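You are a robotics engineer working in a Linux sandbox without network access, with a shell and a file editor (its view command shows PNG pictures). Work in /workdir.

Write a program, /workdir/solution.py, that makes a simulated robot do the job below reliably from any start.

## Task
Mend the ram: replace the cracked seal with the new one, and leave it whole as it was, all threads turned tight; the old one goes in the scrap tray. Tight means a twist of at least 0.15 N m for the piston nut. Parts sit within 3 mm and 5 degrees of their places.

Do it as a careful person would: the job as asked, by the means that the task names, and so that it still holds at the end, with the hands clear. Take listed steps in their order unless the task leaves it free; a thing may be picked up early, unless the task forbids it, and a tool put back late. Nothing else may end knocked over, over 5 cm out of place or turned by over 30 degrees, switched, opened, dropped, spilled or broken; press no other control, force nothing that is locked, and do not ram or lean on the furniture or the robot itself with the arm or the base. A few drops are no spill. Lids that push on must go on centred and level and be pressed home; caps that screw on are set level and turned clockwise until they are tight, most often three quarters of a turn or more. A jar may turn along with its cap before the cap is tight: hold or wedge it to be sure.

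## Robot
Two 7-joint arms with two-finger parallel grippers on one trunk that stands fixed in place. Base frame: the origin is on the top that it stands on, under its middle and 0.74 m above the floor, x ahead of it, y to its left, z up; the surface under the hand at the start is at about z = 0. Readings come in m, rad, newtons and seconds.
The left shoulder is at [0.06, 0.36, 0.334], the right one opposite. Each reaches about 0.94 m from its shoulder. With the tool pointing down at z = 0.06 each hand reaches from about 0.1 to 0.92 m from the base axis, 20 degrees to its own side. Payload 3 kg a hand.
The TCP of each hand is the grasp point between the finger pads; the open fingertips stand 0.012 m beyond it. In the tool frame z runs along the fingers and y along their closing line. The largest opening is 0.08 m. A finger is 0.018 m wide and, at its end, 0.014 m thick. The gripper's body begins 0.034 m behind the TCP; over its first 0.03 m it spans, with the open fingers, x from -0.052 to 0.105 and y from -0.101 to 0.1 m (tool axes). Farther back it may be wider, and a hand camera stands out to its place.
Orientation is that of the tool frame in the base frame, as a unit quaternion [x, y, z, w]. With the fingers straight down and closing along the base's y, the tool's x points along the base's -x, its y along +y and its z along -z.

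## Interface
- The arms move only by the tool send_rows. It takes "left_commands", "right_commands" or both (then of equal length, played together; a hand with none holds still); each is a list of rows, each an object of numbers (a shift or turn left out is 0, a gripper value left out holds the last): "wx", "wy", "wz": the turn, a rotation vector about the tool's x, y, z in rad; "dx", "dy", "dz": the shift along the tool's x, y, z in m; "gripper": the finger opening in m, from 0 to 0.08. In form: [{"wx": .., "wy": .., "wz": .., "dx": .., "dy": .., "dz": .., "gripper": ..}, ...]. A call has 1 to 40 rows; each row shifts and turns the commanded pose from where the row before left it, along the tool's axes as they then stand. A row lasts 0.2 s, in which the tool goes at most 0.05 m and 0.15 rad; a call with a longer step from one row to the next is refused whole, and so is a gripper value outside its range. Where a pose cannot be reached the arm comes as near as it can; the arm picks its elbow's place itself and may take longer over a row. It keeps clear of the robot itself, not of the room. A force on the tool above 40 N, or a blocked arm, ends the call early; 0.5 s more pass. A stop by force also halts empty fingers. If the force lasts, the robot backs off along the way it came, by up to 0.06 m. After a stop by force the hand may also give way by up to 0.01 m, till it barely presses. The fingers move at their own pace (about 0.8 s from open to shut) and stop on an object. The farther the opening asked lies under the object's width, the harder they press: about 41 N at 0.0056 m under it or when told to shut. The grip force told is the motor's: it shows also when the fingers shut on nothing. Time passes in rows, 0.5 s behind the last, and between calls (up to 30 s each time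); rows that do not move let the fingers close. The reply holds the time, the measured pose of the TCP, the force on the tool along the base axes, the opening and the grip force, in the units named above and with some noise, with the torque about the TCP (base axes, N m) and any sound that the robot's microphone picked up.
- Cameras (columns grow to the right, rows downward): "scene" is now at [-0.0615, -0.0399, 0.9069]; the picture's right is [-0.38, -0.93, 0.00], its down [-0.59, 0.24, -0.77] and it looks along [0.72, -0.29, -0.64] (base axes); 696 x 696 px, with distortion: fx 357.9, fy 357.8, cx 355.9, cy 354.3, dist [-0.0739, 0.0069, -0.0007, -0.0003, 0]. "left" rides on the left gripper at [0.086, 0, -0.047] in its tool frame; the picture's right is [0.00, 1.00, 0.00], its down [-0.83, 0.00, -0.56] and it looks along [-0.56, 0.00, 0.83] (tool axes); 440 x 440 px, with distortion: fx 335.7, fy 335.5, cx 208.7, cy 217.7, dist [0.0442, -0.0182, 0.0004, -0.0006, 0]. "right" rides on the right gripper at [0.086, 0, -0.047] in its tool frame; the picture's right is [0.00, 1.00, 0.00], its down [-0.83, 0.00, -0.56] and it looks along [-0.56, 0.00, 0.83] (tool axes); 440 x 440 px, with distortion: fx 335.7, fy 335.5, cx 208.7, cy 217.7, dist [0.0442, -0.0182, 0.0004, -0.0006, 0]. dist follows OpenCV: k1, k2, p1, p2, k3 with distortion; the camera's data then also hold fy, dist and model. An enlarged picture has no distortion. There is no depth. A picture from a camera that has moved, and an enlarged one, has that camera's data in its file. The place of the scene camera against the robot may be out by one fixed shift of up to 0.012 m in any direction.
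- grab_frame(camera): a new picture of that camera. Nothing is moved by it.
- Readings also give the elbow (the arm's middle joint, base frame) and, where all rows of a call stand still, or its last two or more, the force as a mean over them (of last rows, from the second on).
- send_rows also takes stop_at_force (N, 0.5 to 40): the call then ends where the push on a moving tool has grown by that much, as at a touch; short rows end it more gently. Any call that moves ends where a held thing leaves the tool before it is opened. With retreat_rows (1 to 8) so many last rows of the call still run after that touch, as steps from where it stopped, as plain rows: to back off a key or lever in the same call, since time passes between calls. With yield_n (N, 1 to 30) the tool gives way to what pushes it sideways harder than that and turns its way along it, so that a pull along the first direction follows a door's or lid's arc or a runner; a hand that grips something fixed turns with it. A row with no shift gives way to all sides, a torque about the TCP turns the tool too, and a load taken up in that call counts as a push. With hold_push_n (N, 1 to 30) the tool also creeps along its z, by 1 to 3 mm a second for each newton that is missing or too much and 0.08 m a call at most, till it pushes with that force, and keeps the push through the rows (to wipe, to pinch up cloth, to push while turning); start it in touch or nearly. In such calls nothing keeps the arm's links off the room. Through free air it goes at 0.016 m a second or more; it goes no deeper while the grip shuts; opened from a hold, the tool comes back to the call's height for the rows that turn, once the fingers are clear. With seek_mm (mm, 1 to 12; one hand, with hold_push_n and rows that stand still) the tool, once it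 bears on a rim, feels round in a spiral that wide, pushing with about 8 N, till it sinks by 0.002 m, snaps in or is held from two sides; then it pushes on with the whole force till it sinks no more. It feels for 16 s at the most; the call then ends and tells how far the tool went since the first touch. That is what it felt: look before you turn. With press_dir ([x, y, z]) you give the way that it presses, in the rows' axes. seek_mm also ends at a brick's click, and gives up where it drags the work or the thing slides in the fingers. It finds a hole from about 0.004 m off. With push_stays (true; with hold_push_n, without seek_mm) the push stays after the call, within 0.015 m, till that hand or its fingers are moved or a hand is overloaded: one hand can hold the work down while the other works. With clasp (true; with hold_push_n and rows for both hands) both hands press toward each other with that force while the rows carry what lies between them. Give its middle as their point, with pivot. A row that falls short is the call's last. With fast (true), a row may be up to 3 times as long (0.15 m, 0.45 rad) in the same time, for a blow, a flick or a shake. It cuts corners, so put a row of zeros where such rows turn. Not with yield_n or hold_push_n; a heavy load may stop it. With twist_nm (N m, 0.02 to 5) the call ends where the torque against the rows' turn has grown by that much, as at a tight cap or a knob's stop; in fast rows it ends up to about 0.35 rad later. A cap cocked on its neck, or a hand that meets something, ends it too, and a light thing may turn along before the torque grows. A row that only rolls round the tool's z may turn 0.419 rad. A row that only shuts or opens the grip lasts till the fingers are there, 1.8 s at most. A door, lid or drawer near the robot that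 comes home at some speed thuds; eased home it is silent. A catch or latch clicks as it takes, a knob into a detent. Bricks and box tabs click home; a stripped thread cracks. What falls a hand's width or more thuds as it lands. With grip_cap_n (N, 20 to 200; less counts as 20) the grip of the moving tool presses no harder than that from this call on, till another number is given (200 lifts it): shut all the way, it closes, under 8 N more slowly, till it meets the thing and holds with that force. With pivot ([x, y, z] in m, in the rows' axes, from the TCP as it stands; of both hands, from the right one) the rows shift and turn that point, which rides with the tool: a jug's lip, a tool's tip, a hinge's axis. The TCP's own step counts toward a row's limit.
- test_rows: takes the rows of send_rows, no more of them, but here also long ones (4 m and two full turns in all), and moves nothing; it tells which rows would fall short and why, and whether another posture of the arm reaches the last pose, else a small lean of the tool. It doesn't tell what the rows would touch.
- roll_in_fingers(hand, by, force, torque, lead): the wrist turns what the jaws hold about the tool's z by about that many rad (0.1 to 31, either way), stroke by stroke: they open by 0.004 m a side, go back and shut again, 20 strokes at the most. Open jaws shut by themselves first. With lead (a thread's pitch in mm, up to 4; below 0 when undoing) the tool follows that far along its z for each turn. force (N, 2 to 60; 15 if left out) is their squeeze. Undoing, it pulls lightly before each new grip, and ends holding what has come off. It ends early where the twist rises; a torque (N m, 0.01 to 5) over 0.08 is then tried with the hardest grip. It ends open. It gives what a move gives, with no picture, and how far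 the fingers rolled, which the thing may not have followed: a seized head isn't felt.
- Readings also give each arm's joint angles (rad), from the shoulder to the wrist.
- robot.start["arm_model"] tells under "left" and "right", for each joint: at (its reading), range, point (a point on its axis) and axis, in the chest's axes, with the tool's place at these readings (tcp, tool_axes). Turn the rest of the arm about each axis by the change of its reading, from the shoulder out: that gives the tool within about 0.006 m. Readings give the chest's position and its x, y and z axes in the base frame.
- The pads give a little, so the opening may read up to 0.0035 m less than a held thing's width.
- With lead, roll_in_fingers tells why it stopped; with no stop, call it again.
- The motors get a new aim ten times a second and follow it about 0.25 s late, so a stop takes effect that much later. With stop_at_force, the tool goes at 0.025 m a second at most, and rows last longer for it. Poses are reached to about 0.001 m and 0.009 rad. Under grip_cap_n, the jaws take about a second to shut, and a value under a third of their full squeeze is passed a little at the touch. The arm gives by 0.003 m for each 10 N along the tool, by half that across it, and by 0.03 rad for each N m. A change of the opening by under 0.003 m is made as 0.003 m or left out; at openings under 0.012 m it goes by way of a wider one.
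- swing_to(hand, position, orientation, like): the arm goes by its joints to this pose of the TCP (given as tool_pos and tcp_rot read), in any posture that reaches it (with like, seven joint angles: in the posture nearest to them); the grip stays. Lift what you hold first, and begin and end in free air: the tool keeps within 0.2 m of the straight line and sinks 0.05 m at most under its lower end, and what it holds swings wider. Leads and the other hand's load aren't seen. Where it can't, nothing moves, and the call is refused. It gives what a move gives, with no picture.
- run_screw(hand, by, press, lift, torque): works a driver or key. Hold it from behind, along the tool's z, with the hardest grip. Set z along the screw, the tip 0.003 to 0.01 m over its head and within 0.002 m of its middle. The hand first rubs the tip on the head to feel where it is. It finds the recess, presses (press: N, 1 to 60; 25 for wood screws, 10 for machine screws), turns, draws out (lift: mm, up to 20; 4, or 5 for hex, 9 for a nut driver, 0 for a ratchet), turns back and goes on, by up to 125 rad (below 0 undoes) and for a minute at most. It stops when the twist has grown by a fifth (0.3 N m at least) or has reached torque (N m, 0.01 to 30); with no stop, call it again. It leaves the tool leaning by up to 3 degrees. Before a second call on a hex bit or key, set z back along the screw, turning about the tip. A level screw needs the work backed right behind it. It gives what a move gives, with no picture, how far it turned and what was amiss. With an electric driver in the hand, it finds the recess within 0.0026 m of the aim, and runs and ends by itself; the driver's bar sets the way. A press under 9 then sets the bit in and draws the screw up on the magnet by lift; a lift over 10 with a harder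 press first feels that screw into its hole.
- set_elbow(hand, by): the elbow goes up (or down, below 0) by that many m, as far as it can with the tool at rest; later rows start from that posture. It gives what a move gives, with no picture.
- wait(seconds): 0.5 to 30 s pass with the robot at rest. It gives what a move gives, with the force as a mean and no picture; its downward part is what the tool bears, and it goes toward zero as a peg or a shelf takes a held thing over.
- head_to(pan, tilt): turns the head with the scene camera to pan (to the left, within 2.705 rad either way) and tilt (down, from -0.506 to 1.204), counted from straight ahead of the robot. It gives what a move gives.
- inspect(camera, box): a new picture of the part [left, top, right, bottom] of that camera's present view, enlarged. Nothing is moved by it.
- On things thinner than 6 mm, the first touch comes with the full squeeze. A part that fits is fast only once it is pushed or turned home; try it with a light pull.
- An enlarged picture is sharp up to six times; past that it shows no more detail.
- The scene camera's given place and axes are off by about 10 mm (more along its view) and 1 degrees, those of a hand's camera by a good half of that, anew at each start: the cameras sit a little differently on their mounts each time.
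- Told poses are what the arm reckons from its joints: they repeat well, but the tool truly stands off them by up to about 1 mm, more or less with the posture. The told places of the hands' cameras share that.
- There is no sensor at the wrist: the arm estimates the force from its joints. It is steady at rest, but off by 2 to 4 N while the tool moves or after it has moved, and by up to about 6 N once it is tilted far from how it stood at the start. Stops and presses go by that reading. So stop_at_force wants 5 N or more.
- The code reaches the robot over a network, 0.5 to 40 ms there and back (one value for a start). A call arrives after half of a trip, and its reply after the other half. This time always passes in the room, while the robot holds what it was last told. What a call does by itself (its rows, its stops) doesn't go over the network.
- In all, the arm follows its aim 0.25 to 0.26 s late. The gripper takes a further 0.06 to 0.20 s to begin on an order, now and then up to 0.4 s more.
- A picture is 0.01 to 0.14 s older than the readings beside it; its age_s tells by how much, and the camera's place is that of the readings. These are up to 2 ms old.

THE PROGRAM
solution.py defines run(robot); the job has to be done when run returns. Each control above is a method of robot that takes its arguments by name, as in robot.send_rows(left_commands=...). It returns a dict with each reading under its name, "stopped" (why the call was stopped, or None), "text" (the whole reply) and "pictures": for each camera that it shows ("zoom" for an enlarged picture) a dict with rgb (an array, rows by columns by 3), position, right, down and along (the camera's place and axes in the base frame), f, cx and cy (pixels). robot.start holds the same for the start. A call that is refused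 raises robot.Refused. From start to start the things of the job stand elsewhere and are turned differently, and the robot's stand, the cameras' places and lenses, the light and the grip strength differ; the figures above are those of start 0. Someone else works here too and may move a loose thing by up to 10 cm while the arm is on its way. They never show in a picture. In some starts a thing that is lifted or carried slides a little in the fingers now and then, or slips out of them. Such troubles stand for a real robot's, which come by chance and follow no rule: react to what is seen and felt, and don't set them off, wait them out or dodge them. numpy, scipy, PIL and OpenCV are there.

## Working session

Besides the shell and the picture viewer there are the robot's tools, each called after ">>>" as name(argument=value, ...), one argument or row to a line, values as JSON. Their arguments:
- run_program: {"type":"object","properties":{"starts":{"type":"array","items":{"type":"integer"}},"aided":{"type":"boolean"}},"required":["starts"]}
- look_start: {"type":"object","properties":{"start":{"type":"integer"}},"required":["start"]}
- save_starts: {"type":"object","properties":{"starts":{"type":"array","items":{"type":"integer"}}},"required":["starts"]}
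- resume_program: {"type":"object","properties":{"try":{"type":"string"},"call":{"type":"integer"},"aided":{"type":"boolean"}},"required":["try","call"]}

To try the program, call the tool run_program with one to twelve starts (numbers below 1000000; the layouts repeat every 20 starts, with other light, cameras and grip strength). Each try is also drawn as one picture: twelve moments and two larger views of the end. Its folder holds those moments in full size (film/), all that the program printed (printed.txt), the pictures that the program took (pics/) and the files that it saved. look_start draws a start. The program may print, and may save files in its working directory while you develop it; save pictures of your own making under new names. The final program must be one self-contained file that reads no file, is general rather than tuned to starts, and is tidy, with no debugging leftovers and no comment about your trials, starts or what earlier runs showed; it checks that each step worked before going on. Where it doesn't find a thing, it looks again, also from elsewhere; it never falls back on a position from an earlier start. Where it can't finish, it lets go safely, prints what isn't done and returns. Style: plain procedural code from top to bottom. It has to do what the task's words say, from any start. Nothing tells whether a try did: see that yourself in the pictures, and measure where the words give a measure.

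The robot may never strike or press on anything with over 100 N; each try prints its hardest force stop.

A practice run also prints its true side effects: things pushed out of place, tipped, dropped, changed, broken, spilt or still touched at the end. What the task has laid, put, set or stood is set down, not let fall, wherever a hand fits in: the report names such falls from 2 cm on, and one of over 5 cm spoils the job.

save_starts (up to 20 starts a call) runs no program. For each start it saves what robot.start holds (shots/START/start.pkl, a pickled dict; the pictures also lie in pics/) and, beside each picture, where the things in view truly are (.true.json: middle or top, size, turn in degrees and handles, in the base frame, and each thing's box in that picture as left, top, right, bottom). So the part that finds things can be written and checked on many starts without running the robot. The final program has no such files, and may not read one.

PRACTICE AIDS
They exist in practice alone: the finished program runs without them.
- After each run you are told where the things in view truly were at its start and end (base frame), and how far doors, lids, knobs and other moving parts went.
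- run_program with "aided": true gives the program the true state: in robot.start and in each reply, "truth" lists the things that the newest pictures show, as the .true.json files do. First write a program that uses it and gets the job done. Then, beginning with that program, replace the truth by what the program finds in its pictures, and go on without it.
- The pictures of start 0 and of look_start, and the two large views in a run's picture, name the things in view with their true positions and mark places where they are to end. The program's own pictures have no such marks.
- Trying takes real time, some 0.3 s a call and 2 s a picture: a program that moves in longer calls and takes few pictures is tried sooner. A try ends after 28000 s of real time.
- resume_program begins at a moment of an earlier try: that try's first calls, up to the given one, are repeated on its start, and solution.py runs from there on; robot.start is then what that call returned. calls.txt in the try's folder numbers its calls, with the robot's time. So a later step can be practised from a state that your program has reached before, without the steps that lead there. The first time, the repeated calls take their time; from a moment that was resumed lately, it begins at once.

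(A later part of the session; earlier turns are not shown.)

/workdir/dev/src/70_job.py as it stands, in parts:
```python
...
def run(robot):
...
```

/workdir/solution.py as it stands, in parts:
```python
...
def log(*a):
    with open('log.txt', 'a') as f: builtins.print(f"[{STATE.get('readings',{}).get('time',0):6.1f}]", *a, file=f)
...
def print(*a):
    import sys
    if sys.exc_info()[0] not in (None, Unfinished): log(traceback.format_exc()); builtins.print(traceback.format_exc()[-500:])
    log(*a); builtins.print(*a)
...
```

```bash
cd /workdir; dev/mk.sh final; python -m pyflakes solution.py 2>&1 | head; awk '{ if (length($0)>135) print FILENAME": "FNR": "length($0) }' solution.py; python - <<'E'
import ast,re
s=open('/workdir/solution.py').read(); t=ast.parse(s)
for n in t.body:
    names=[n.name] if isinstance(n,(ast.FunctionDef,ast.ClassDef)) else [x.id for tt in getattr(n,'targets',[]) for x in ast.walk(tt) if isinstance(x,ast.Name)]
    for k in names:
        if len(re.findall(r'\b'+k+r'\b',s))<2: print('unused',k)
print([w for w in ('open(','pickle','truth','DEV','log(') if w in s])
E
grep -n '#' solution.py | grep -v '# ------' | cut -c1-170; cat dev/src/40_see.py
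```

```text
2213 ../solution.py
python3.13: No module named pyflakes
['log(']
20:# The parts: height of the underside when in place, own height, outer and bore radius, how far
21:# above the underside the fingers end, and the colour.
42:# Leaning this far, the palm passes the rod and the hand still stays off the bench.
45:LEG = np.array([0.6, 0.6, 0.8, 0.6, 1.1, 0.9, 2.0])  # how far each joint goes in one swing
47:# The right arm above its foot, stretched upright, as balls (link, x, y, z from the shoulder, radius).
48:# The left arm is its mirror image.
59:GIVE = 0.0003       # how far the arm gives for each newton
60:LEAST_STEP = 0.001  # how finely it reaches a place
61:ROOMY = 0.03        # more room than this is no better
62:SWING_ROOM = 0.02   # the room that a swing by the joints needs
63:EDGE = 0.06         # change of log colour per pixel that makes an edge
65:STATE = {}     # the robot, its last readings, and how the job stands
66:ARMS = {}      # for each hand: the arm's model, what it holds, where it finds the ram
67:MOUNT = {}     # for each camera: its shift and turn on its mount
68:WOOD = {}      # for each camera: the colour of the bench
69:FIXED = {}     # poses of the ram, the leaflet, the tray, the block and the tube
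70:LYING = {}     # poses of the loose parts on the bench
1590:    ways, whim = [], heading(STATE['random'].uniform(0, 2 * np.pi, 1))[0]  # so that a second try comes from another side
1774:    for height in (0.009, 0.022, 0.04):  # till the fingers close over the ring, not on it


# ---------------------------------------------------------------- pictures

def picture(camera, box=None):
    """A new picture as log colours, with its camera and what of the hand is in the way."""
    reply = call('grab_frame', camera=camera) if box is None else call('inspect', camera=camera, box=box)
    return view_of(camera, next(iter(reply['pictures'].values())))


def view_of(camera, shot):
    colours = np.log(cv2.GaussianBlur(np.asarray(shot['rgb'], np.float32), (0, 0), 0.8) + 12)
    screens = [] if camera == 'scene' else finger_boxes(pose_of(camera), opening_of(camera) - 0.003)
    return dict(camera=camera, colours=colours, focal=np.array([shot['f'], shot.get('fy', shot['f'])]),
                centre=np.array([shot['cx'], shot['cy']]), lens=np.array(shot.get('dist', [0.0] * 5)),
                place=np.array(shot['position']), screens=screens, fields={},
                axes=turned(turn_of(np.column_stack([shot['right'], shot['down'], shot['along']]))))


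def eye_of(view):
    """The camera's pose, corrected for how it sits on its mount."""
    mount = MOUNT[view['camera']]
    return view['place'] + view['axes'] @ mount[:3], view['axes'] @ turned(mount[3:])


def project(view, points):
    place, axes = eye_of(view)
    local = (points - place) @ axes
    depth = np.maximum(local[..., 2], 0.01)
    x, y = np.clip(local[..., 0] / depth, -1.6, 1.6), np.clip(local[..., 1] / depth, -1.6, 1.6)
    k1, k2, p1, p2, _ = view['lens']
    square = x * x + y * y
    swell = 1 + square * (k1 + k2 * square)
    return np.stack([x * swell + 2 * p1 * x * y + p2 * (square + 2 * x * x),
                     y * swell + 2 * p2 * x * y + p1 * (square + 2 * y * y)], -1) * view['focal'] + view['centre']


def in_frame(view, pixels):
    return ((pixels > 3) & (pixels < len(view['colours']) - 4)).all(-1)


def sample(image, pixels):
    """Values of an image at pixels (two axes of them); zero outside."""
    return cv2.remap(image, np.ascontiguousarray(pixels, np.float32), None, cv2.INTER_LINEAR)


def pixels_per_metre(view, place):
    eye = eye_of(view)
    return view['focal'][0] / max((place - eye[0]) @ eye[1][:, 2], 0.05)


def close_up(place, radius, view):
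    """An enlarged picture from the head of what lies round a place in a full one."""
    size = len(view['colours'])
    half = np.clip(radius * pixels_per_metre(view, place), size / 12, size / 2)
    middle = np.clip(project(view, place), half, size - half)
    return picture('scene', [int(value) for value in (*(middle - half), *(middle + half))])


def in_sight(eye, points, solids):
    """Which points have nothing between them and a camera's place."""
    length = np.linalg.norm(eye - points, axis=-1)
    way, free = (eye - points) / length[:, None], np.ones(len(points), bool)
    for thing in solids:
        size = np.linalg.norm(thing['half'] + [thing['radius'], thing['radius'], 0])
        nearest = ((thing['middle'] - points) * way).sum(1)
        near = free & (np.linalg.norm(points + way * nearest[:, None] - thing['middle'], axis=1) < size)
        if near.any():
            steps = np.clip(nearest[near, None] + np.linspace(-size, size, 60), 0.001, length[near, None])
            free[near] = (distance(points[near, None] + steps[..., None] * way[near, None], thing) > -0.0004).all(1)
    return free


def tones(view, colours):
    """Redness, blueness and lightness of log colours, counted from those of the bench's wood."""
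    red, green, blue = np.moveaxis(colours - WOOD[view['camera']], -1, 0)
    return red - green, blue - green, green


def has_colour(view, colour):
    """A picture that is 1 where the view has a colour."""
    if colour not in view['fields']:
        red, blue, light = tones(view, cv2.GaussianBlur(view['colours'], (0, 0), 0.8))
        grey = (red < -0.1) & (red > -0.4) & (blue > 0.15) & (blue < 0.5)
        view['fields'][colour] = {
            'wood': (np.abs(red - 0.02) < 0.12) & (blue > -0.2) & (blue < 0.15) & (np.abs(light + 0.1) < 0.6),
            'blue': blue - red > 0.8,
            'azure': (blue - red > 0.8) * np.where((blue > 0.71) | (blue + light > 0.5), 1, 0.4),
            'red': (red > 0.28) & (blue > 0.08),
            'orange': (red > 0.3) & (blue < 0.0),
            'brass': (red > -0.1) & (red < 0.3) & (blue < -0.08) | (red < -0.05) & (blue < 0.1) & (light > 0.15),
            'tan': (np.abs(red - 0.02) < 0.07) & (blue < -0.04) & (blue > -0.2) & (light > -0.6),
            'steel': grey, 'dark': (red < -0.1) & (blue > 0.15) & (light < -0.25),
            'white': grey & (light > -0.15)}[colour].astype(np.float32)
    return view['fields'][colour]


def learn_wood(view, middle):
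    spots = grid_round(middle, 0.3, 0.01)
    pixels = project(view, spots)
    colours = sample(view['colours'], pixels[None])[0][in_frame(view, pixels)]
    warmth = colours[:, 0] - colours[:, 2]
    low, high = np.percentile(warmth, (50, 90))
    WOOD[view['camera']] = np.median(colours[(warmth >= low) & (warmth <= high)], 0)


def grid_round(middle, radius, step):
    ticks = np.arange(-round(radius / step), round(radius / step) + 1) * step
    spots = np.stack(np.broadcast_arrays(ticks[:, None], ticks[None], 0.0), -1).reshape(-1, 3)
    return middle + spots[np.linalg.norm(spots, axis=1) <= radius + 1e-9]


# ---------------------------------------------------------------- outlines, and laying them on pictures

def rim(radius, height, count, middle=(0, 0)):
    """An outline is an array of points, each with the edge's direction."""
    angles = circle_of(count)
    return np.stack([radius * heading(angles) + (*middle, height), heading(angles + np.pi / 2)], 1)


def polygon(corners, count):
    corners = np.array(corners, float)
    sides = np.roll(corners, -1, 0) - corners
    points = corners[:, None] + sides[:, None] * np.linspace(0.12, 0.88, count)[:, None]
    return np.stack([points, np.broadcast_to(unit(sides)[:, None], points.shape)], 2).reshape(-1, 2, 3)


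def oblong(x, y, height, count, middle=(0, 0)):
    return polygon(np.array([(x, y, 0), (-x, y, 0), (-x, -y, 0), (x, -y, 0)]) + (*middle, height), count)


def hexagon(height, count):
    return polygon(NUT_FLATS / np.sqrt(3) * heading(circle_of(6) + np.pi / 6) + UP * height, count)


def placed(outline, pose):
    return outline @ pose[1].T + [pose[0], (0, 0, 0)]


def outline_in(view, outline, pose):
    """An outline may be a function of where the camera stands, in the thing's own axes."""
    return outline((view['place'] - pose[0]) @ pose[1]) if callable(outline) else outline


def edge_field(view, blur):
    """How clearly, and which way, edges run at each pixel (as a doubled angle)."""
    if blur not in view['fields']:
        down, across = np.gradient(view['colours'], axis=(0, 1))
        xx, yy, xy = (across * across).sum(2), (down * down).sum(2), (across * down).sum(2)
        field = np.dstack([yy - xx, -2 * xy]) / (xx + yy + EDGE ** 2)[..., None]
        view['fields'][blur] = cv2.GaussianBlur(field, (0, 0), blur)
    return view['fields'][blur]


def edge_scores(view, outline, places, axes, slack):
    """For one turn and many places: how well an outline lies on edges, give or take some slack."""
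    field = edge_field(view, round(max(0.6, 0.5 * slack * pixels_per_metre(view, places.mean(0))), 1))
    points, along = np.moveaxis(outline_in(view, outline, (places.mean(0), axes)) @ axes.T, 1, 0)
    scores = []
    for first in range(0, len(places), 4000):
        spots = places[first:first + 4000, None] + points
        pixels = project(view, spots)
        x, y = np.moveaxis(unit(project(view, spots + 1e-3 * along) - pixels), -1, 0)
        found = sample(field, pixels)
        scores.append((found[..., 0] * (x * x - y * y) + found[..., 1] * 2 * x * y).mean(1))
    return np.concatenate(scores)


def colour_shares(view, colour, points, places):
    """For many places: the share of some points round each that show a colour; a few may be out of the frame."""
    shares = [[]]
    for first in range(0, len(places), 4000):
        pixels = project(view, places[first:first + 4000, None] + points)
        inside = in_frame(view, pixels)
        shares.append((sample(has_colour(view, colour), pixels) * inside).mean(1) / np.maximum(inside.mean(1), 0.65))
    return np.concatenate(shares)


def on_near_face(view, points, place, axes):
    """Points of a thing's top, turned with it; of its underside where that faces the camera."""
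    return points * (1, 1, np.copysign(1, (view['place'] - place) @ axes[:, 2])) @ axes.T


def colour_scores(view, patches, places, axes):
    """A patch is a colour, points of a thing that show it, and the share of them that has to."""
    return np.mean([colour_shares(view, colour, on_near_face(view, points, places[0], axes), places)
                    for colour, points, _ in patches], 0)


def best_poses(views, outline, patches, choices, slack, count, apart):
    """The few poses, some way apart, that lay an outline and its colours best. A choice is (places, axes)."""
    ranked = []
    for places, axes in choices:
        for colour, points, share in patches:
            if len(places):
                places = places[colour_shares(views[0], colour, on_near_face(views[0], points, places[0], axes), places) > share]
        if len(places):
            scores = sum(edge_scores(view, outline, places, axes, slack) + 0.5 * colour_scores(view, patches, places, axes)
                         for view in views)
            ranked += [(scores[k], (places[k], axes)) for k in np.argsort(-scores)[:20]]
    poses = []
    for _, pose in sorted(ranked, key=lambda entry: -entry[0]):
        if len(poses) < count and all(np.linalg.norm(pose[0] - other[0])
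                                      + 0.025 * np.linalg.norm(pose[1][:, 2] - other[1][:, 2]) > apart for other in poses):
            poses.append(pose)
    return poses


def match_edges(view, outline, reach):
    """For each point of an outline: the nearest clear edge across it, its normal and its strength."""
    pixels = project(view, outline[:, 0])
    along = unit(project(view, outline[:, 0] + 1e-4 * outline[:, 1]) - pixels)
    normals = along[:, ::-1] * (1, -1)
    steps = np.arange(-reach - 1, reach + 1.01, 0.5)
    across = np.clip(pixels[:, None] + steps[:, None] * normals[:, None], 0, len(view['colours']) - 1)
    profile = sample(view['colours'], across)
    slope = np.linalg.norm(profile[:, 2:] - profile[:, :-2], axis=2)
    sideways = np.linalg.norm(sample(view['colours'], across + along[:, None] / 2)
                              - sample(view['colours'], across - along[:, None] / 2), axis=2)
    peak = (slope[:, 1:-1] >= np.maximum(slope[:, :-2], slope[:, 2:])) & (slope[:, 1:-1] > 1.7 * sideways[:, 2:-2])
    index = np.argmax(peak * np.sqrt(np.minimum(slope[:, 1:-1], 6 * EDGE)) * np.exp(-(steps[2:-2] / reach) ** 2), 1)
    each = np.arange(len(index))
    before, strength, after = (slope[each, index + k] for k in range(3))
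    offset = steps[index + 2] + np.clip(0.25 * (before - after) / np.minimum(before - 2 * strength + after, -1e-6), -0.5, 0.5)
    return pixels + offset[:, None] * normals, normals, strength * peak[each, index]


def fit(views, outline, body, pose, spread, slack, solids=(), frame=LEVEL):
    """Lays an outline on the edges of some views, and tells the pose, the share of the outline in
    sight that found an edge, and the share in sight.

    body(pose) gives the solids of the thing itself; spread is how far the pose may be off (shift
    and turn, in the axes of frame); slack is how far away edges are sought at first. Of several
    views each may see the thing a little aside.
    """
    spread = np.r_[spread, np.full(3 * len(views), 0.0007 * (len(views) > 1))]
    free, change = np.flatnonzero(spread), np.zeros(len(spread))
    outlines = [outline_in(view, outline, pose) for view in views]

    def pose_with(change, k=None):
        aside = 0 if k is None else change[6 + 3 * k:9 + 3 * k]
        return pose[0] + frame @ change[:3] + aside, turned(frame @ change[3:6]) @ pose[1]

    def misses(change):
        return np.concatenate([((project(views[k], placed(outlines[k][seen], pose_with(change, k))[:, 0]) - targets) * normals).sum(1)
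                               for k, seen, targets, normals, _, _ in matches])

    for share in (1, 0.7, 0.45, 0.25, 0, 0):
        matches = []
        for k, view in enumerate(views):
            edges = placed(outlines[k], pose_with(change, k))
            seen = in_frame(view, project(view, edges[:, 0]))
            seen[seen] = in_sight(eye_of(view)[0], edges[seen, 0], [*body(pose_with(change, k)), *solids, *view['screens']])
            if seen.any():
                reach = max(2.0, round(max(share * slack, 0.0007) * pixels_per_metre(view, pose[0])))
                matches.append((k, seen, *match_edges(view, edges[seen], reach), np.full(seen.sum(), reach)))
        if not matches:
            return pose, 0.0, 0.0
        strength, reach = (np.concatenate([match[k] for match in matches]) for k in (4, 5))
        for _ in range(3):
            miss = misses(change)
            effect = np.column_stack([(misses(change + 1e-5 * np.eye(len(change))[k]) - miss) / 1e-5 for k in free])
            weight = np.minimum(strength / (2 * EDGE), 1) ** 2 / (1 + (3.5 * miss / reach) ** 2) / reach ** 2
            change[free] -= np.linalg.solve(effect.T @ (effect * weight[:, None]) + np.diag(spread[free] ** -2),
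                                            effect.T @ (weight * miss) + change[free] / spread[free] ** 2)
    found = (np.abs(misses(change)) < 0.5 * reach) & (strength > 0.8 * EDGE)
    return pose_with(change), found.mean(), len(found) / sum(map(len, outlines))


def best_of(results):
    return max(results, key=lambda result: result[0])


def match(views, looks, body, choices, slack, spread, solids, frame=LEVEL):
    """Finds a thing among some choices of pose; tells how well it matches (from 0 to 1) and its pose."""
    outline, patches = looks[:2]
    results = [(0.0, None)]
    for start in best_poses(views, outline, patches, choices, slack, 2 + 2 * len(views), 1.5 * slack):
        pose, found, seen = fit(views, outline, body, start, spread, 1.3 * slack, solids, frame)
        results.append((min(1, 3 * seen) * (found + colour_scores(views[0], patches, pose[0][None], pose[1])[0]) / 2, pose))
    return best_of(results)
```

>>> run_program(
  starts=[711200,723401,735602,747803,751004,763205,775406,787607,799808,801209,813410,825611],
)

```text
start 711200: the program ran to its end; ended at 1087 s after 533 calls; force stops 0; side effects: none; picture: runs/053_start711200/film.png
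truly, at the start (base frame, m): piston body middle [0.55, -0.06, 0.083], turned 0.0 degrees; guide ring middle [0.55, -0.06, 0.072], turned 0.0 degrees; backing ring middle [0.55, -0.06, 0.079], turned 0.0 degrees; new seal middle [0.52, -0.183, 0.005], turned -76.0 degrees; backing ring middle [0.55, -0.06, 0.095], turned 0.0 degrees; guide ring middle [0.55, -0.06, 0.102], turned 0.0 degrees; piston plate middle [0.55, -0.06, 0.112], turned 0.0 degrees; buffer ring middle [0.55, -0.06, 0.121], turned 0.0 degrees; cushion sleeve middle [0.55, -0.06, 0.135], turned 0.0 degrees; thick washer middle [0.55, -0.06, 0.148], turned 0.0 degrees; piston nut middle [0.55, -0.06, 0.157], turned 0.0 degrees; cracked seal middle [0.55, -0.06, 0.087], turned 0.0 degrees; ram scrap top [0.828, -0.108, 0.004], turned 26.0 degrees; leaflet middle [0.568, 0.271, 0.133], turned 18.0 degrees
truly, at the end (base frame, m): piston body middle [0.55, -0.06, 0.083], turned -1.0 degrees; guide ring middle [0.551, -0.061, 0.072], turned -1.0 degrees; backing ring middle [0.551, -0.061, 0.079], turned -1.0 degrees; new seal middle [0.55, -0.06, 0.087], turned -50.0 degrees; backing ring middle [0.55, -0.06, 0.095], turned 15.0 degrees; guide ring middle [0.55, -0.06, 0.102], turned 15.0 degrees; piston plate middle [0.55, -0.06, 0.111], turned 14.0 degrees; buffer ring middle [0.55, -0.06, 0.121], turned -31.0 degrees; cushion sleeve middle [0.55, -0.06, 0.135], turned 14.0 degrees; thick washer middle [0.55, -0.06, 0.148], turned -2.0 degrees; piston nut middle [0.55, -0.06, 0.157], turned 160.0 degrees; cracked seal middle [0.825, -0.108, 0.009], turned -109.0 degrees; ram scrap top [0.828, -0.108, 0.004], turned 26.0 degrees
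The ram is whole again, with the new seal; the cracked one lies in the scrap tray.

start 723401: the program ran to its end; ended at 1285 s after 680 calls; force stops 0; side effects: none; picture: runs/053_start723401/film.png
truly, at the start (base frame, m): new seal middle [0.349, -0.018, 0.013], turned 162.0 degrees; guide ring middle [0.29, -0.2, 0.102], turned -90.0 degrees; piston plate middle [0.29, -0.2, 0.112], turned -90.0 degrees; buffer ring middle [0.29, -0.2, 0.121], turned -90.0 degrees; cushion sleeve middle [0.29, -0.2, 0.135], turned -90.0 degrees; thick washer middle [0.29, -0.2, 0.148], turned -90.0 degrees; piston nut middle [0.29, -0.2, 0.157], turned -90.0 degrees; cracked seal middle [0.29, -0.2, 0.087], turned -90.0 degrees; ram scrap top [0.345, -0.538, 0.004], turned -103.0 degrees; leaflet middle [0.605, -0.112, 0.133], turned -81.0 degrees; scrap tray middle [0.345, -0.538, 0.016], turned -103.0 degrees; seal block middle [0.295, -0.016, 0.008], turned -76.0 degrees
truly, at the end (base frame, m): piston body middle [0.29, -0.2, 0.083], turned -90.0 degrees; guide ring middle [0.289, -0.2, 0.072], turned -90.0 degrees; backing ring middle [0.289, -0.2, 0.079], turned -90.0 degrees; new seal middle [0.29, -0.2, 0.087], turned -145.0 degrees; backing ring middle [0.289, -0.2, 0.095], turned -94.0 degrees; guide ring middle [0.29, -0.2, 0.102], turned -45.0 degrees; piston plate middle [0.29, -0.2, 0.111], turned -150.0 degrees; buffer ring middle [0.29, -0.2, 0.121], turned -15.0 degrees; cushion sleeve middle [0.29, -0.2, 0.135], turned -121.0 degrees; thick washer middle [0.29, -0.2, 0.148], turned -31.0 degrees; piston nut middle [0.29, -0.2, 0.157], turned -107.0 degrees; cracked seal middle [0.353, -0.541, 0.009], turned 158.0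 degrees; ram scrap top [0.345, -0.538, 0.004], turned -103.0 degrees
The ram is whole again, with the new seal; the cracked one lies in the scrap tray.

start 735602: the program ran to its end; ended at 1147 s after 585 calls; force stops 0; side effects: none; picture: runs/053_start735602/film.png
truly, at the start (base frame, m): new seal middle [0.294, 0.126, 0.005], turned 64.0 degrees; backing ring middle [0.29, 0.0, 0.095], turned -90.0 degrees; guide ring middle [0.29, 0.0, 0.102], turned -90.0 degrees; piston plate middle [0.29, 0.0, 0.112], turned -90.0 degrees; buffer ring middle [0.29, 0.0, 0.121], turned -90.0 degrees; thick washer middle [0.29, 0.0, 0.148], turned -90.0 degrees; piston nut middle [0.29, 0.0, 0.157], turned -90.0 degrees; cracked seal middle [0.29, 0.0, 0.087], turned -90.0 degrees; ram scrap top [0.282, -0.245, 0.004], turned -78.0 degrees; leaflet middle [0.615, 0.119, 0.133], turned -88.0 degrees; ram tube middle [0.66, -0.44, 0.049], turned 0.0 degrees; seal block middle [0.321, 0.25, 0.008], turned -66.0 degrees; scrap tray middle [0.282, -0.245, 0.016], turned -78.0 degrees
truly, at the end (base frame, m): piston body middle [0.29, 0.0, 0.083], turned -92.0 degrees; guide ring middle [0.29, 0.0, 0.072], turned -92.0 degrees; backing ring middle [0.29, 0.0, 0.079], turned -92.0 degrees; new seal middle [0.29, 0.0, 0.087], turned 28.0 degrees; backing ring middle [0.29, 0.0, 0.095], turned -87.0 degrees; guide ring middle [0.289, 0.0, 0.102], turned -91.0 degrees; piston plate middle [0.29, 0.0, 0.111], turned -1.0 degrees; buffer ring middle [0.29, 0.0, 0.121], turned -137.0 degrees; cushion sleeve middle [0.29, 0.0, 0.135], turned -31.0 degrees; thick washer middle [0.29, 0.0, 0.148], turned -76.0 degrees; piston nut middle [0.29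, 0.0, 0.157], turned -113.0 degrees; cracked seal middle [0.283, -0.246, 0.009], turned -47.0 degrees; ram scrap top [0.282, -0.245, 0.004], turned -78.0 degrees; piston middle [0.21, -1.04, 0.036], turned -90.0 degrees; piston middle [0.21, -1.08, 0.036], turned -90.0 degrees; piston middle [0.25, -1.06, 0.036], turned -90.0 degrees
The ram is whole again, with the new seal; the cracked one lies in the scrap tray.

start 747803: the program ran to its end; ended at 1132 s after 592 calls; force stops 0; side effects: none; picture: runs/053_start747803/film.png
truly, at the start (base frame, m): new seal middle [0.259, 0.074, 0.013], turned 70.0 degrees; backing ring middle [0.29, -0.2, 0.095], turned -90.0 degrees; guide ring middle [0.29, -0.2, 0.102], turned -90.0 degrees; piston plate middle [0.29, -0.2, 0.112], turned -90.0 degrees; buffer ring middle [0.29, -0.2, 0.121], turned -90.0 degrees; cushion sleeve middle [0.29, -0.2, 0.135], turned -90.0 degrees; thick washer middle [0.29, -0.2, 0.148], turned -90.0 degrees; piston nut middle [0.29, -0.2, 0.157], turned -90.0 degrees; cracked seal middle [0.29, -0.2, 0.087], turned -90.0 degrees; ram scrap top [0.274, -0.544, 0.004], turned -85.0 degrees; leaflet middle [0.546, -0.072, 0.133], turned -83.0 degrees; scrap tray middle [0.274, -0.544, 0.016], turned -85.0 degrees
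truly, at the end (base frame, m): piston body middle [0.29, -0.2, 0.083], turned -92.0 degrees; guide ring middle [0.29, -0.2, 0.072], turned -92.0 degrees; backing ring middle [0.29, -0.2, 0.079], turned -92.0 degrees; new seal middle [0.29, -0.201, 0.087], turned 66.0 degrees; backing ring middle [0.289, -0.2, 0.095], turned 42.0 degrees; guide ring middle [0.29, -0.201, 0.102], turned -119.0 degrees; piston plate middle [0.29, -0.2, 0.111], turned -30.0 degrees; buffer ring middle [0.29, -0.2, 0.121], turned -106.0 degrees; cushion sleeve middle [0.29, -0.2, 0.135], turned -32.0 degrees; thick washer middle [0.29, -0.2, 0.148], turned 104.0 degrees; piston nut middle [0.29, -0.2, 0.157], turned -172.0 degrees; cracked seal middle [0.284, -0.546, 0.009], turned -93.0 degrees; ram scrap top [0.274, -0.544, 0.004], turned -85.0 degrees
The ram is whole again, with the new seal; the cracked one lies in the scrap tray.

start 751004: the program ran to its end; ended at 1177 s after 602 calls; force stops 0; side effects: none; picture: runs/053_start751004/film.png
truly, at the start (base frame, m): piston body middle [0.276, -0.219, 0.083], turned -45.0 degrees; guide ring middle [0.276, -0.219, 0.072], turned -45.0 degrees; backing ring middle [0.276, -0.219, 0.079], turned -45.0 degrees; new seal middle [0.054, -0.139, 0.016], turned -122.0 degrees; backing ring middle [0.276, -0.219, 0.095], turned -45.0 degrees; guide ring middle [0.276, -0.219, 0.102], turned -45.0 degrees; piston plate middle [0.276, -0.219, 0.112], turned -45.0 degrees; buffer ring middle [0.276, -0.219, 0.121], turned -45.0 degrees; cushion sleeve middle [0.276, -0.219, 0.135], turned -45.0 degrees; thick washer middle [0.276, -0.219, 0.148], turned -45.0 degrees; piston nut middle [0.276, -0.219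, 0.157], turned -45.0 degrees; cracked seal middle [0.276, -0.219, 0.087], turned -45.0 degrees; ram scrap top [0.392, -0.535, 0.004], turned -48.0 degrees; leaflet middle [0.428, -0.026, 0.133], turned -58.0 degrees
truly, at the end (base frame, m): piston body middle [0.275, -0.219, 0.083], turned -42.0 degrees; guide ring middle [0.275, -0.219, 0.072], turned -42.0 degrees; backing ring middle [0.275, -0.219, 0.079], turned -42.0 degrees; new seal middle [0.276, -0.219, 0.087], turned -138.0 degrees; backing ring middle [0.276, -0.218, 0.095], turned 167.0 degrees; guide ring middle [0.275, -0.219, 0.102], turned 48.0 degrees; piston plate middle [0.276, -0.219, 0.111], turned 60.0 degrees; buffer ring middle [0.276, -0.219, 0.121], turned -30.0 degrees; cushion sleeve middle [0.276, -0.22, 0.135], turned -73.0 degrees; thick washer middle [0.276, -0.219, 0.148], turned -17.0 degrees; piston nut middle [0.276, -0.219, 0.157], turned -92.0 degrees; cracked seal middle [0.392, -0.534, 0.009], turned -131.0 degrees; ram scrap top [0.392, -0.535, 0.004], turned -48.0 degrees
The ram is whole again, with the new seal; the cracked one lies in the scrap tray.

start 763205: the program ran to its end; ended at 1102 s after 562 calls; force stops 0; side effects: none; picture: runs/053_start763205/film.png
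truly, at the start (base frame, m): guide ring middle [0.29, -0.2, 0.072], turned -90.0 degrees; new seal middle [0.354, -0.066, 0.005], turned -140.0 degrees; backing ring middle [0.29, -0.2, 0.095], turned -90.0 degrees; guide ring middle [0.29, -0.2, 0.102], turned -90.0 degrees; piston plate middle [0.29, -0.2, 0.112], turned -90.0 degrees; buffer ring middle [0.29, -0.2, 0.121], turned -90.0 degrees; cushion sleeve middle [0.29, -0.2, 0.135], turned -90.0 degrees; thick washer middle [0.29, -0.2, 0.148], turned -90.0 degrees; piston nut middle [0.29, -0.2, 0.157], turned -90.0 degrees; cracked seal middle [0.29, -0.2, 0.087], turned -90.0 degrees; ram scrap top [0.407, -0.482, 0.004], turned -66.0 degrees; leaflet middle [0.59, -0.112, 0.133], turned -85.0 degrees; scrap tray middle [0.407, -0.482, 0.016], turned -66.0 degrees
truly, at the end (base frame, m): piston body middle [0.29, -0.2, 0.083], turned -90.0 degrees; guide ring middle [0.29, -0.2, 0.072], turned -90.0 degrees; backing ring middle [0.29, -0.2, 0.079], turned -91.0 degrees; new seal middle [0.29, -0.2, 0.087], turned -171.0 degrees; backing ring middle [0.29, -0.199, 0.095], turned -137.0 degrees; guide ring middle [0.289, -0.2, 0.102], turned -93.0 degrees; piston plate middle [0.29, -0.2, 0.111], turned -135.0 degrees; buffer ring middle [0.29, -0.2, 0.121], turned -61.0 degrees; cushion sleeve middle [0.29, -0.2, 0.135], turned 139.0 degrees; thick washer middle [0.29, -0.2, 0.148], turned -93.0 degrees; piston nut middle [0.29, -0.2, 0.157], turned -108.0 degrees; cracked seal middle [0.421, -0.476, 0.009], turned -105.0 degrees; ram scrap top [0.407, -0.482, 0.004], turned -66.0 degrees
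The ram is whole again, with the new seal; the cracked one lies in the scrap tray.

start 775406: the program ran to its end; ended at 1117 s after 548 calls; force stops 0; side effects: none; picture: runs/053_start775406/film.png
truly, at the start (base frame, m): piston body middle [0.55, -0.06, 0.083], turned 0.0 degrees; guide ring middle [0.55, -0.06, 0.072], turned 0.0 degrees; backing ring middle [0.55, -0.06, 0.079], turned 0.0 degrees; new seal middle [0.609, -0.008, 0.015], turned -148.0 degrees; backing ring middle [0.55, -0.06, 0.095], turned 0.0 degrees; guide ring middle [0.55, -0.06, 0.102], turned 0.0 degrees; piston plate middle [0.55, -0.06, 0.112], turned 0.0 degrees; buffer ring middle [0.55, -0.06, 0.121], turned 0.0 degrees; cushion sleeve middle [0.55, -0.06, 0.135], turned 0.0 degrees; thick washer middle [0.55, -0.06, 0.148], turned 0.0 degrees; piston nut middle [0.55, -0.06, 0.157], turned 0.0 degrees; cracked seal middle [0.55, -0.06, 0.087], turned 0.0 degrees; ram scrap top [0.794, -0.205, 0.004], turned -20.0 degrees; leaflet middle [0.562, 0.226, 0.133], turned -18.0 degrees; seal block middle [0.389, -0.22, 0.008], turned -30.0 degrees
truly, at the end (base frame, m): piston body middle [0.55, -0.06, 0.083], turned 0.0 degrees; guide ring middle [0.551, -0.06, 0.072], turned 0.0 degrees; backing ring middle [0.551, -0.061, 0.079], turned 0.0 degrees; new seal middle [0.551, -0.06, 0.087], turned -133.0 degrees; backing ring middle [0.55, -0.06, 0.095], turned -47.0 degrees; guide ring middle [0.55, -0.06, 0.102], turned 41.0 degrees; piston plate middle [0.55, -0.06, 0.111], turned 15.0 degrees; buffer ring middle [0.55, -0.06, 0.121], turned 14.0 degrees; cushion sleeve middle [0.55, -0.06, 0.135], turned -32.0 degrees; thick washer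 middle [0.55, -0.06, 0.148], turned 34.0 degrees; piston nut middle [0.55, -0.06, 0.157], turned -23.0 degrees; cracked seal middle [0.792, -0.208, 0.009], turned -81.0 degrees; ram scrap top [0.794, -0.205, 0.004], turned -20.0 degrees
The ram is whole again, with the new seal; the cracked one lies in the scrap tray.

start 787607: the program ran to its end; ended at 1170 s after 610 calls; force stops 0; side effects: none; picture: runs/053_start787607/film.png
truly, at the start (base frame, m): new seal middle [0.172, -0.012, 0.016], turned -97.0 degrees; backing ring middle [0.19, -0.15, 0.095], turned -90.0 degrees; guide ring middle [0.19, -0.15, 0.102], turned -90.0 degrees; piston plate middle [0.19, -0.15, 0.112], turned -90.0 degrees; buffer ring middle [0.19, -0.15, 0.121], turned -90.0 degrees; thick washer middle [0.19, -0.15, 0.148], turned -90.0 degrees; piston nut middle [0.19, -0.15, 0.157], turned -90.0 degrees; cracked seal middle [0.19, -0.15, 0.087], turned -90.0 degrees; ram scrap top [0.276, -0.37, 0.004], turned -123.0 degrees; leaflet middle [0.546, -0.188, 0.133], turned -99.0 degrees; scrap tray middle [0.276, -0.37, 0.016], turned -123.0 degrees
truly, at the end (base frame, m): piston body middle [0.19, -0.15, 0.083], turned -91.0 degrees; guide ring middle [0.19, -0.151, 0.072], turned -90.0 degrees; backing ring middle [0.19, -0.151, 0.079], turned -90.0 degrees; new seal middle [0.19, -0.151, 0.087], turned -120.0 degrees; backing ring middle [0.189, -0.15, 0.095], turned -104.0 degrees; guide ring middle [0.19, -0.15, 0.102], turned -90.0 degrees; piston plate middle [0.19, -0.15, 0.111], turned -106.0 degrees; buffer ring middle [0.19, -0.15, 0.121], turned -91.0 degrees; cushion sleeve middle [0.19, -0.15, 0.135], turned -31.0 degrees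; thick washer middle [0.19, -0.15, 0.148], turned -47.0 degrees; piston nut middle [0.19, -0.15, 0.157], turned -172.0 degrees; cracked seal middle [0.275, -0.371, 0.009], turned -104.0 degrees; ram scrap top [0.276, -0.37, 0.004], turned -123.0 degrees
The ram is whole again, with the new seal; the cracked one lies in the scrap tray.

start 799808: the program ran to its end; ended at 1270 s after 653 calls; force stops 0; side effects: none; picture: runs/053_start799808/film.png
truly, at the start (base frame, m): piston body middle [0.276, -0.219, 0.083], turned -45.0 degrees; guide ring middle [0.276, -0.219, 0.072], turned -45.0 degrees; new seal middle [0.298, -0.079, 0.005], turned 129.0 degrees; backing ring middle [0.276, -0.219, 0.095], turned -45.0 degrees; guide ring middle [0.276, -0.219, 0.102], turned -45.0 degrees; piston plate middle [0.276, -0.219, 0.112], turned -45.0 degrees; buffer ring middle [0.276, -0.219, 0.121], turned -45.0 degrees; cushion sleeve middle [0.276, -0.219, 0.135], turned -45.0 degrees; thick washer middle [0.276, -0.219, 0.148], turned -45.0 degrees; piston nut middle [0.276, -0.219, 0.157], turned -45.0 degrees; cracked seal middle [0.276, -0.219, 0.087], turned -45.0 degrees; ram scrap top [0.56, -0.454, 0.004], turned -54.0 degrees; leaflet middle [0.48, 0.045, 0.133], turned -38.0 degrees
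truly, at the end (base frame, m): piston body middle [0.276, -0.219, 0.083], turned -47.0 degrees; guide ring middle [0.275, -0.219, 0.072], turned -49.0 degrees; backing ring middle [0.276, -0.22, 0.079], turned -49.0 degrees; new seal middle [0.276, -0.219, 0.087], turned 40.0 degrees; backing ring middle [0.275, -0.219, 0.095], turned -62.0 degrees; guide ring middle [0.276, -0.219, 0.102], turned -63.0 degrees; piston plate middle [0.276, -0.219, 0.111], turned -90.0 degrees; buffer ring middle [0.276, -0.219, 0.121], turned -45.0 degrees; cushion sleeve middle [0.276, -0.219, 0.135], turned -46.0 degrees; thick washer middle [0.276, -0.219, 0.148], turned -46.0 degrees; piston nut middle [0.276, -0.219, 0.157], turned -122.0 degrees; cracked seal middle [0.56, -0.453, 0.009], turned 42.0 degrees; ram scrap top [0.56, -0.454, 0.004], turned -54.0 degrees
The ram is whole again, with the new seal; the cracked one lies in the scrap tray.

start 801209: the program ran to its end; ended at 1191 s after 617 calls; force stops 0; side effects: none; picture: runs/053_start801209/film.png
truly, at the start (base frame, m): new seal middle [0.374, -0.245, 0.005], turned 160.0 degrees; guide ring middle [0.29, -0.2, 0.102], turned -90.0 degrees; piston plate middle [0.29, -0.2, 0.112], turned -90.0 degrees; buffer ring middle [0.29, -0.2, 0.121], turned -90.0 degrees; thick washer middle [0.29, -0.2, 0.148], turned -90.0 degrees; piston nut middle [0.29, -0.2, 0.157], turned -90.0 degrees; cracked seal middle [0.29, -0.2, 0.087], turned -90.0 degrees; ram scrap top [0.336, -0.391, 0.004], turned -55.0 degrees; leaflet middle [0.554, -0.237, 0.133], turned -91.0 degrees; scrap tray middle [0.336, -0.391, 0.016], turned -55.0 degrees
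truly, at the end (base frame, m): piston body middle [0.29, -0.2, 0.083], turned -92.0 degrees; guide ring middle [0.29, -0.2, 0.072], turned -92.0 degrees; backing ring middle [0.29, -0.2, 0.079], turned -92.0 degrees; new seal middle [0.29, -0.2, 0.087], turned -179.0 degrees; guide ring middle [0.29, -0.2, 0.102], turned -91.0 degrees; piston plate middle [0.29, -0.2, 0.111], turned -86.0 degrees; buffer ring middle [0.29, -0.2, 0.121], turned -76.0 degrees; thick washer middle [0.29, -0.2, 0.148], turned -78.0 degrees; piston nut middle [0.29, -0.2, 0.157], turned 5.0 degrees; cracked seal middle [0.344, -0.385, 0.009], turned 25.0 degrees; ram scrap top [0.336, -0.391, 0.004], turned -55.0 degrees
The ram is whole again, with the new seal; the cracked one lies in the scrap tray.

start 813410: the program ran to its end; ended at 1132 s after 579 calls; force stops 0; side effects: none; picture: runs/053_start813410/film.png
truly, at the start (base frame, m): piston body middle [0.29, -0.2, 0.083], turned -90.0 degrees; guide ring middle [0.29, -0.2, 0.072], turned -90.0 degrees; new seal middle [0.246, 0.005, 0.014], turned 107.0 degrees; guide ring middle [0.29, -0.2, 0.102], turned -90.0 degrees; piston plate middle [0.29, -0.2, 0.112], turned -90.0 degrees; buffer ring middle [0.29, -0.2, 0.121], turned -90.0 degrees; thick washer middle [0.29, -0.2, 0.148], turned -90.0 degrees; piston nut middle [0.29, -0.2, 0.157], turned -90.0 degrees; cracked seal middle [0.29, -0.2, 0.087], turned -90.0 degrees; ram scrap top [0.393, -0.556, 0.004], turned -119.0 degrees; leaflet middle [0.508, -0.026, 0.133], turned -94.0 degrees; scrap tray middle [0.393, -0.556, 0.016], turned -119.0 degrees; seal block middle [0.283, -0.031, 0.008], turned -103.0 degrees
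truly, at the end (base frame, m): piston body middle [0.29, -0.2, 0.083], turned -90.0 degrees; guide ring middle [0.29, -0.2, 0.072], turned -90.0 degrees; backing ring middle [0.29, -0.2, 0.079], turned -90.0 degrees; new seal middle [0.29, -0.2, 0.087], turned -154.0 degrees; backing ring middle [0.29, -0.2, 0.095], turned -104.0 degrees; guide ring middle [0.289, -0.199, 0.102], turned -166.0 degrees; piston plate middle [0.29, -0.2, 0.111], turned -90.0 degrees; buffer ring middle [0.29, -0.2, 0.121], turned -76.0 degrees; cushion sleeve middle [0.29, -0.201, 0.135], turned -91.0 degrees; thick washer middle [0.29, -0.2, 0.148], turned 15.0 degrees; piston nut middle [0.29, -0.2, 0.157], turned -46.0 degrees; cracked seal middle [0.401, -0.561, 0.009], turned 31.0 degrees; ram scrap top [0.393, -0.556, 0.004], turned -119.0 degrees
The ram is whole again, with the new seal; the cracked one lies in the scrap tray.

start 825611: the program ran to its end; ended at 1195 s after 581 calls; force stops 0; side effects: none; picture: runs/053_start825611/film.png
truly, at the start (base frame, m): new seal middle [0.131, -0.006, 0.015], turned 128.0 degrees; guide ring middle [0.276, -0.148, 0.102], turned -45.0 degrees; piston plate middle [0.276, -0.148, 0.112], turned -45.0 degrees; buffer ring middle [0.276, -0.148, 0.121], turned -45.0 degrees; thick washer middle [0.276, -0.148, 0.148], turned -45.0 degrees; piston nut middle [0.276, -0.148, 0.157], turned -45.0 degrees; cracked seal middle [0.276, -0.148, 0.087], turned -45.0 degrees; ram scrap top [0.434, -0.341, 0.004], turned -15.0 degrees; leaflet middle [0.433, 0.038, 0.133], turned -26.0 degrees; scrap tray middle [0.434, -0.341, 0.016], turned -15.0 degrees
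truly, at the end (base frame, m): piston body middle [0.276, -0.148, 0.083], turned -47.0 degrees; guide ring middle [0.276, -0.148, 0.072], turned -47.0 degrees; backing ring middle [0.276, -0.148, 0.079], turned -47.0 degrees; new seal middle [0.276, -0.148, 0.087], turned 160.0 degrees; backing ring middle [0.275, -0.149, 0.095], turned -76.0 degrees; guide ring middle [0.276, -0.148, 0.102], turned 177.0 degrees; piston plate middle [0.276, -0.148, 0.111], turned 120.0 degrees; buffer ring middle [0.276, -0.149, 0.121], turned 30.0 degrees; cushion sleeve middle [0.276, -0.149, 0.135], turned -61.0 degrees; thick washer middle [0.275, -0.148, 0.148], turned -93.0 degrees; piston nut middle [0.276, -0.148, 0.157], turned -64.0 degrees; cracked seal middle [0.434, -0.342, 0.009], turned -168.0 degrees; ram scrap top [0.434, -0.341, 0.004], turned -15.0 degrees
The ram is whole again, with the new seal; the cracked one lies in the scrap tray.
```

```bash
cd /workdir; cat dev/src/*.py | cmp - solution.py && echo "solution.py = final build"; ls runs/053_start801209 runs/053_start801209/film; ls runs/053_start801209/pics | tail -8; for d in runs/053_*; do echo $d $(grep -c . $d/calls.txt) $(grep -c head_to $d/calls.txt); done
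```

```text
solution.py = final build
runs/053_start801209:
calls.txt
film
film.png
pics
printed.txt
solution.py

runs/053_start801209/film:
00_0s.png
01_35s.png
02_64s.png
03_93s.png
04_136s.png
05_169s.png
06_408s.png
07_498s.png
08_682s.png
09_934s.png
10_1042s.png
11_1191s.png
618_left.json
618_left.png
635_left.json
635_left.png
652_left.json
652_left.png
656_left.json
656_left.png
runs/053_start711200 533 7
runs/053_start723401 680 11
runs/053_start735602 585 7
runs/053_start747803 592 7
runs/053_start751004 602 7
runs/053_start763205 562 7
runs/053_start775406 548 7
runs/053_start787607 610 8
runs/053_start799808 653 8
runs/053_start801209 617 8
runs/053_start813410 579 7
runs/053_start825611 581 7
```

View /workdir/runs/053_start801209/film.png

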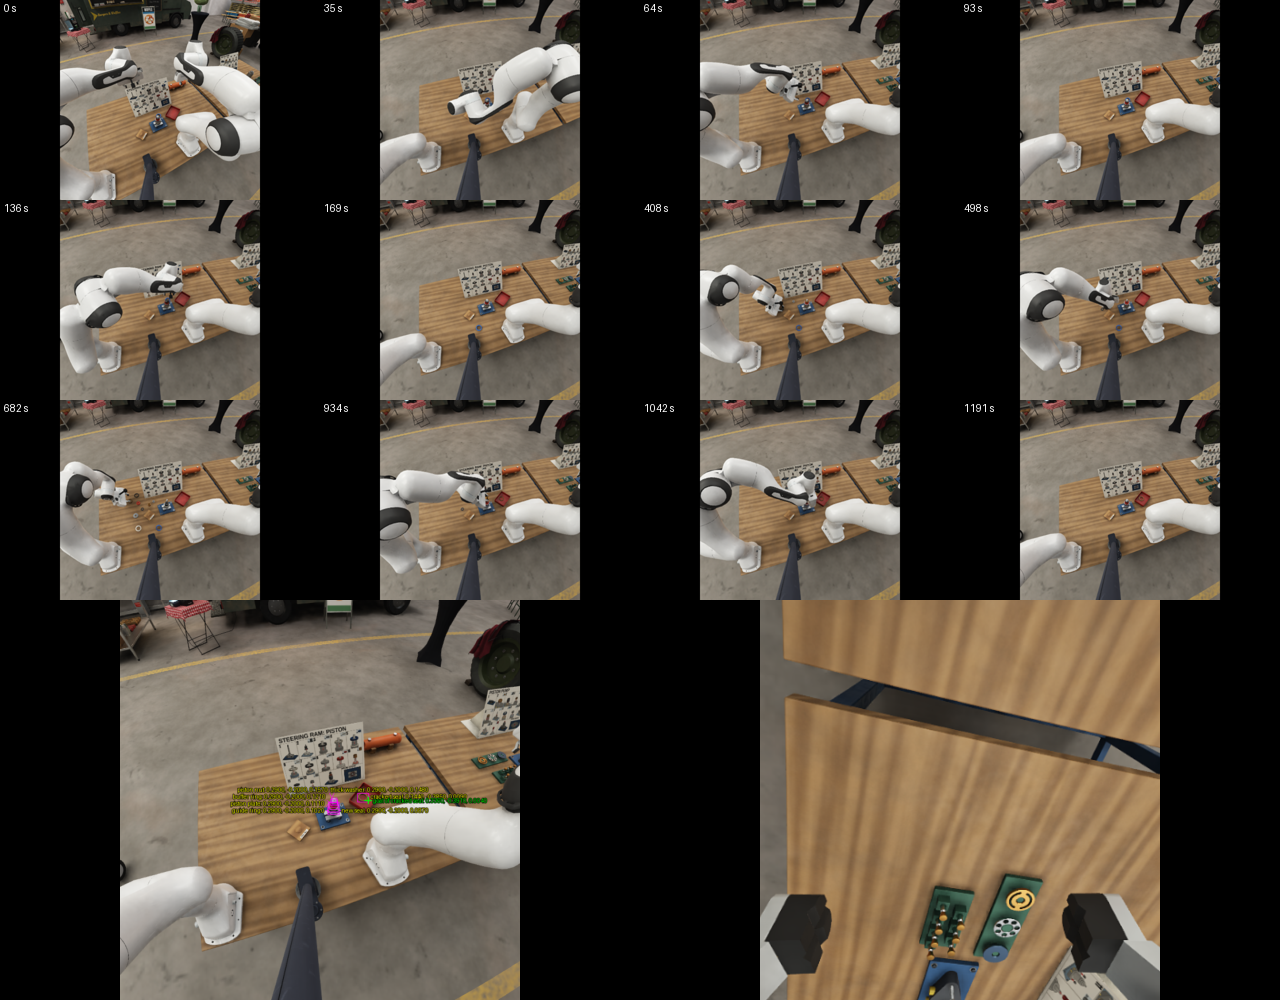

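```bash
cd /workdir; for s in 711200 723401 787607 799808 801209; do echo == $s; grep head_to runs/053_start$s/calls.txt | tr '\n' ';'; echo; ls runs/053_start$s/pics | grep -E 'scene.png' | tr '\n' ' '; echo; done; cat mont.py; head -c 600 runs/053_start723401/printed.txt; ls runs/053_start801209/pics | grep png | tail -6
```

```text
== 711200
5 9.9 s head_to;9 11.9 s head_to;49 89.1 s head_to;52 90.5 s head_to;56 94.9 s head_to;58 96.0 s head_to;71 121.0 s head_to;
000_scene.png 007_scene.png 011_scene.png 061_scene.png 064_scene.png 068_scene.png 070_scene.png 086_scene.png 
== 723401
5 8.0 s head_to;9 10.1 s head_to;53 84.1 s head_to;56 85.6 s head_to;63 90.8 s head_to;65 91.8 s head_to;91 141.1 s head_to;93 142.1 s head_to;122 196.4 s head_to;136 224.5 s head_to;607 1025.5 s head_to;
000_scene.png 007_scene.png 011_scene.png 065_scene.png 068_scene.png 076_scene.png 078_scene.png 108_scene.png 110_scene.png 143_scene.png 159_scene.png 650_scene.png 
== 787607
5 9.7 s head_to;9 11.8 s head_to;53 79.3 s head_to;56 80.8 s head_to;63 86.1 s head_to;65 87.2 s head_to;98 147.5 s head_to;541 934.4 s head_to;
000_scene.png 007_scene.png 011_scene.png 064_scene.png 067_scene.png 075_scene.png 077_scene.png 116_scene.png 581_scene.png 
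== 799808
5 9.9 s head_to;9 12.1 s head_to;51 90.5 s head_to;54 91.9 s head_to;58 96.4 s head_to;60 97.6 s head_to;75 129.1 s head_to;417 810.6 s head_to;
000_scene.png 007_scene.png 011_scene.png 063_scene.png 066_scene.png 070_scene.png 072_scene.png 090_scene.png 452_scene.png 
== 801209
5 9.7 s head_to;9 11.8 s head_to;50 86.8 s head_to;53 88.2 s head_to;57 92.8 s head_to;59 93.8 s head_to;110 169.4 s head_to;187 449.1 s head_to;
000_scene.png 007_scene.png 011_scene.png 062_scene.png 065_scene.png 069_scene.png 071_scene.png 130_scene.png 214_scene.png 
#!/usr/bin/env python3
"""mont.py out cols size files... : labelled montage"""
import sys,os
from PIL import Image,ImageDraw
out,cols,size=sys.argv[1],int(sys.argv[2]),int(sys.argv[3]); fs=sys.argv[4:]
rows=(len(fs)+cols-1)//cols
im=Image.new('RGB',(cols*size,rows*size))
for i,f in enumerate(fs):
    a=Image.open(f).convert('RGB'); s=size/max(a.size); a=a.resize((int(a.size[0]*s),int(a.size[1]*s)),Image.LANCZOS)
    ImageDraw.Draw(a).text((3,3),'/'.join(f.split('/')[-3:]).replace('/pics','').replace('.png',''),fill=(255,255,0))
    im.paste(a,((i%cols)*size,(i//cols)*size))
im.save(out)
The ram is whole again, with the new seal; the cracked one lies in the scrap tray.
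607_left.png
615_left.png
618_left.png
635_left.png
652_left.png
656_left.png
```

```bash
cd /workdir; python - <<'E'
import glob, os, subprocess
def near(s, n, before, after):
    fs = sorted(f for f in glob.glob(f'runs/053_start{s}/pics/*.png') if 'zoom' not in f)
    i = [k for k, f in enumerate(fs) if os.path.basename(f).startswith(f'{n:03d}_scene')][0]
    return fs[i - before:i + after + 1]
fs = []
for s, n in ((723401, 650), (787607, 581), (799808, 452), (801209, 214), (723401, 143)):
    fs += near(s, n, 2, 2)
subprocess.run(['python', 'mont.py', '/tmp/searches.png', '5', '300'] + fs)
last = []
for d in sorted(glob.glob('runs/053_start*')):
    h = sorted(f for f in glob.glob(d + '/pics/*.png') if f.endswith(('left.png', 'right.png')))
    last.append(h[-3])
subprocess.run(['python', 'mont.py', '/tmp/stacks.png', '4', '380'] + last)
E
```

```text
(no output)
```

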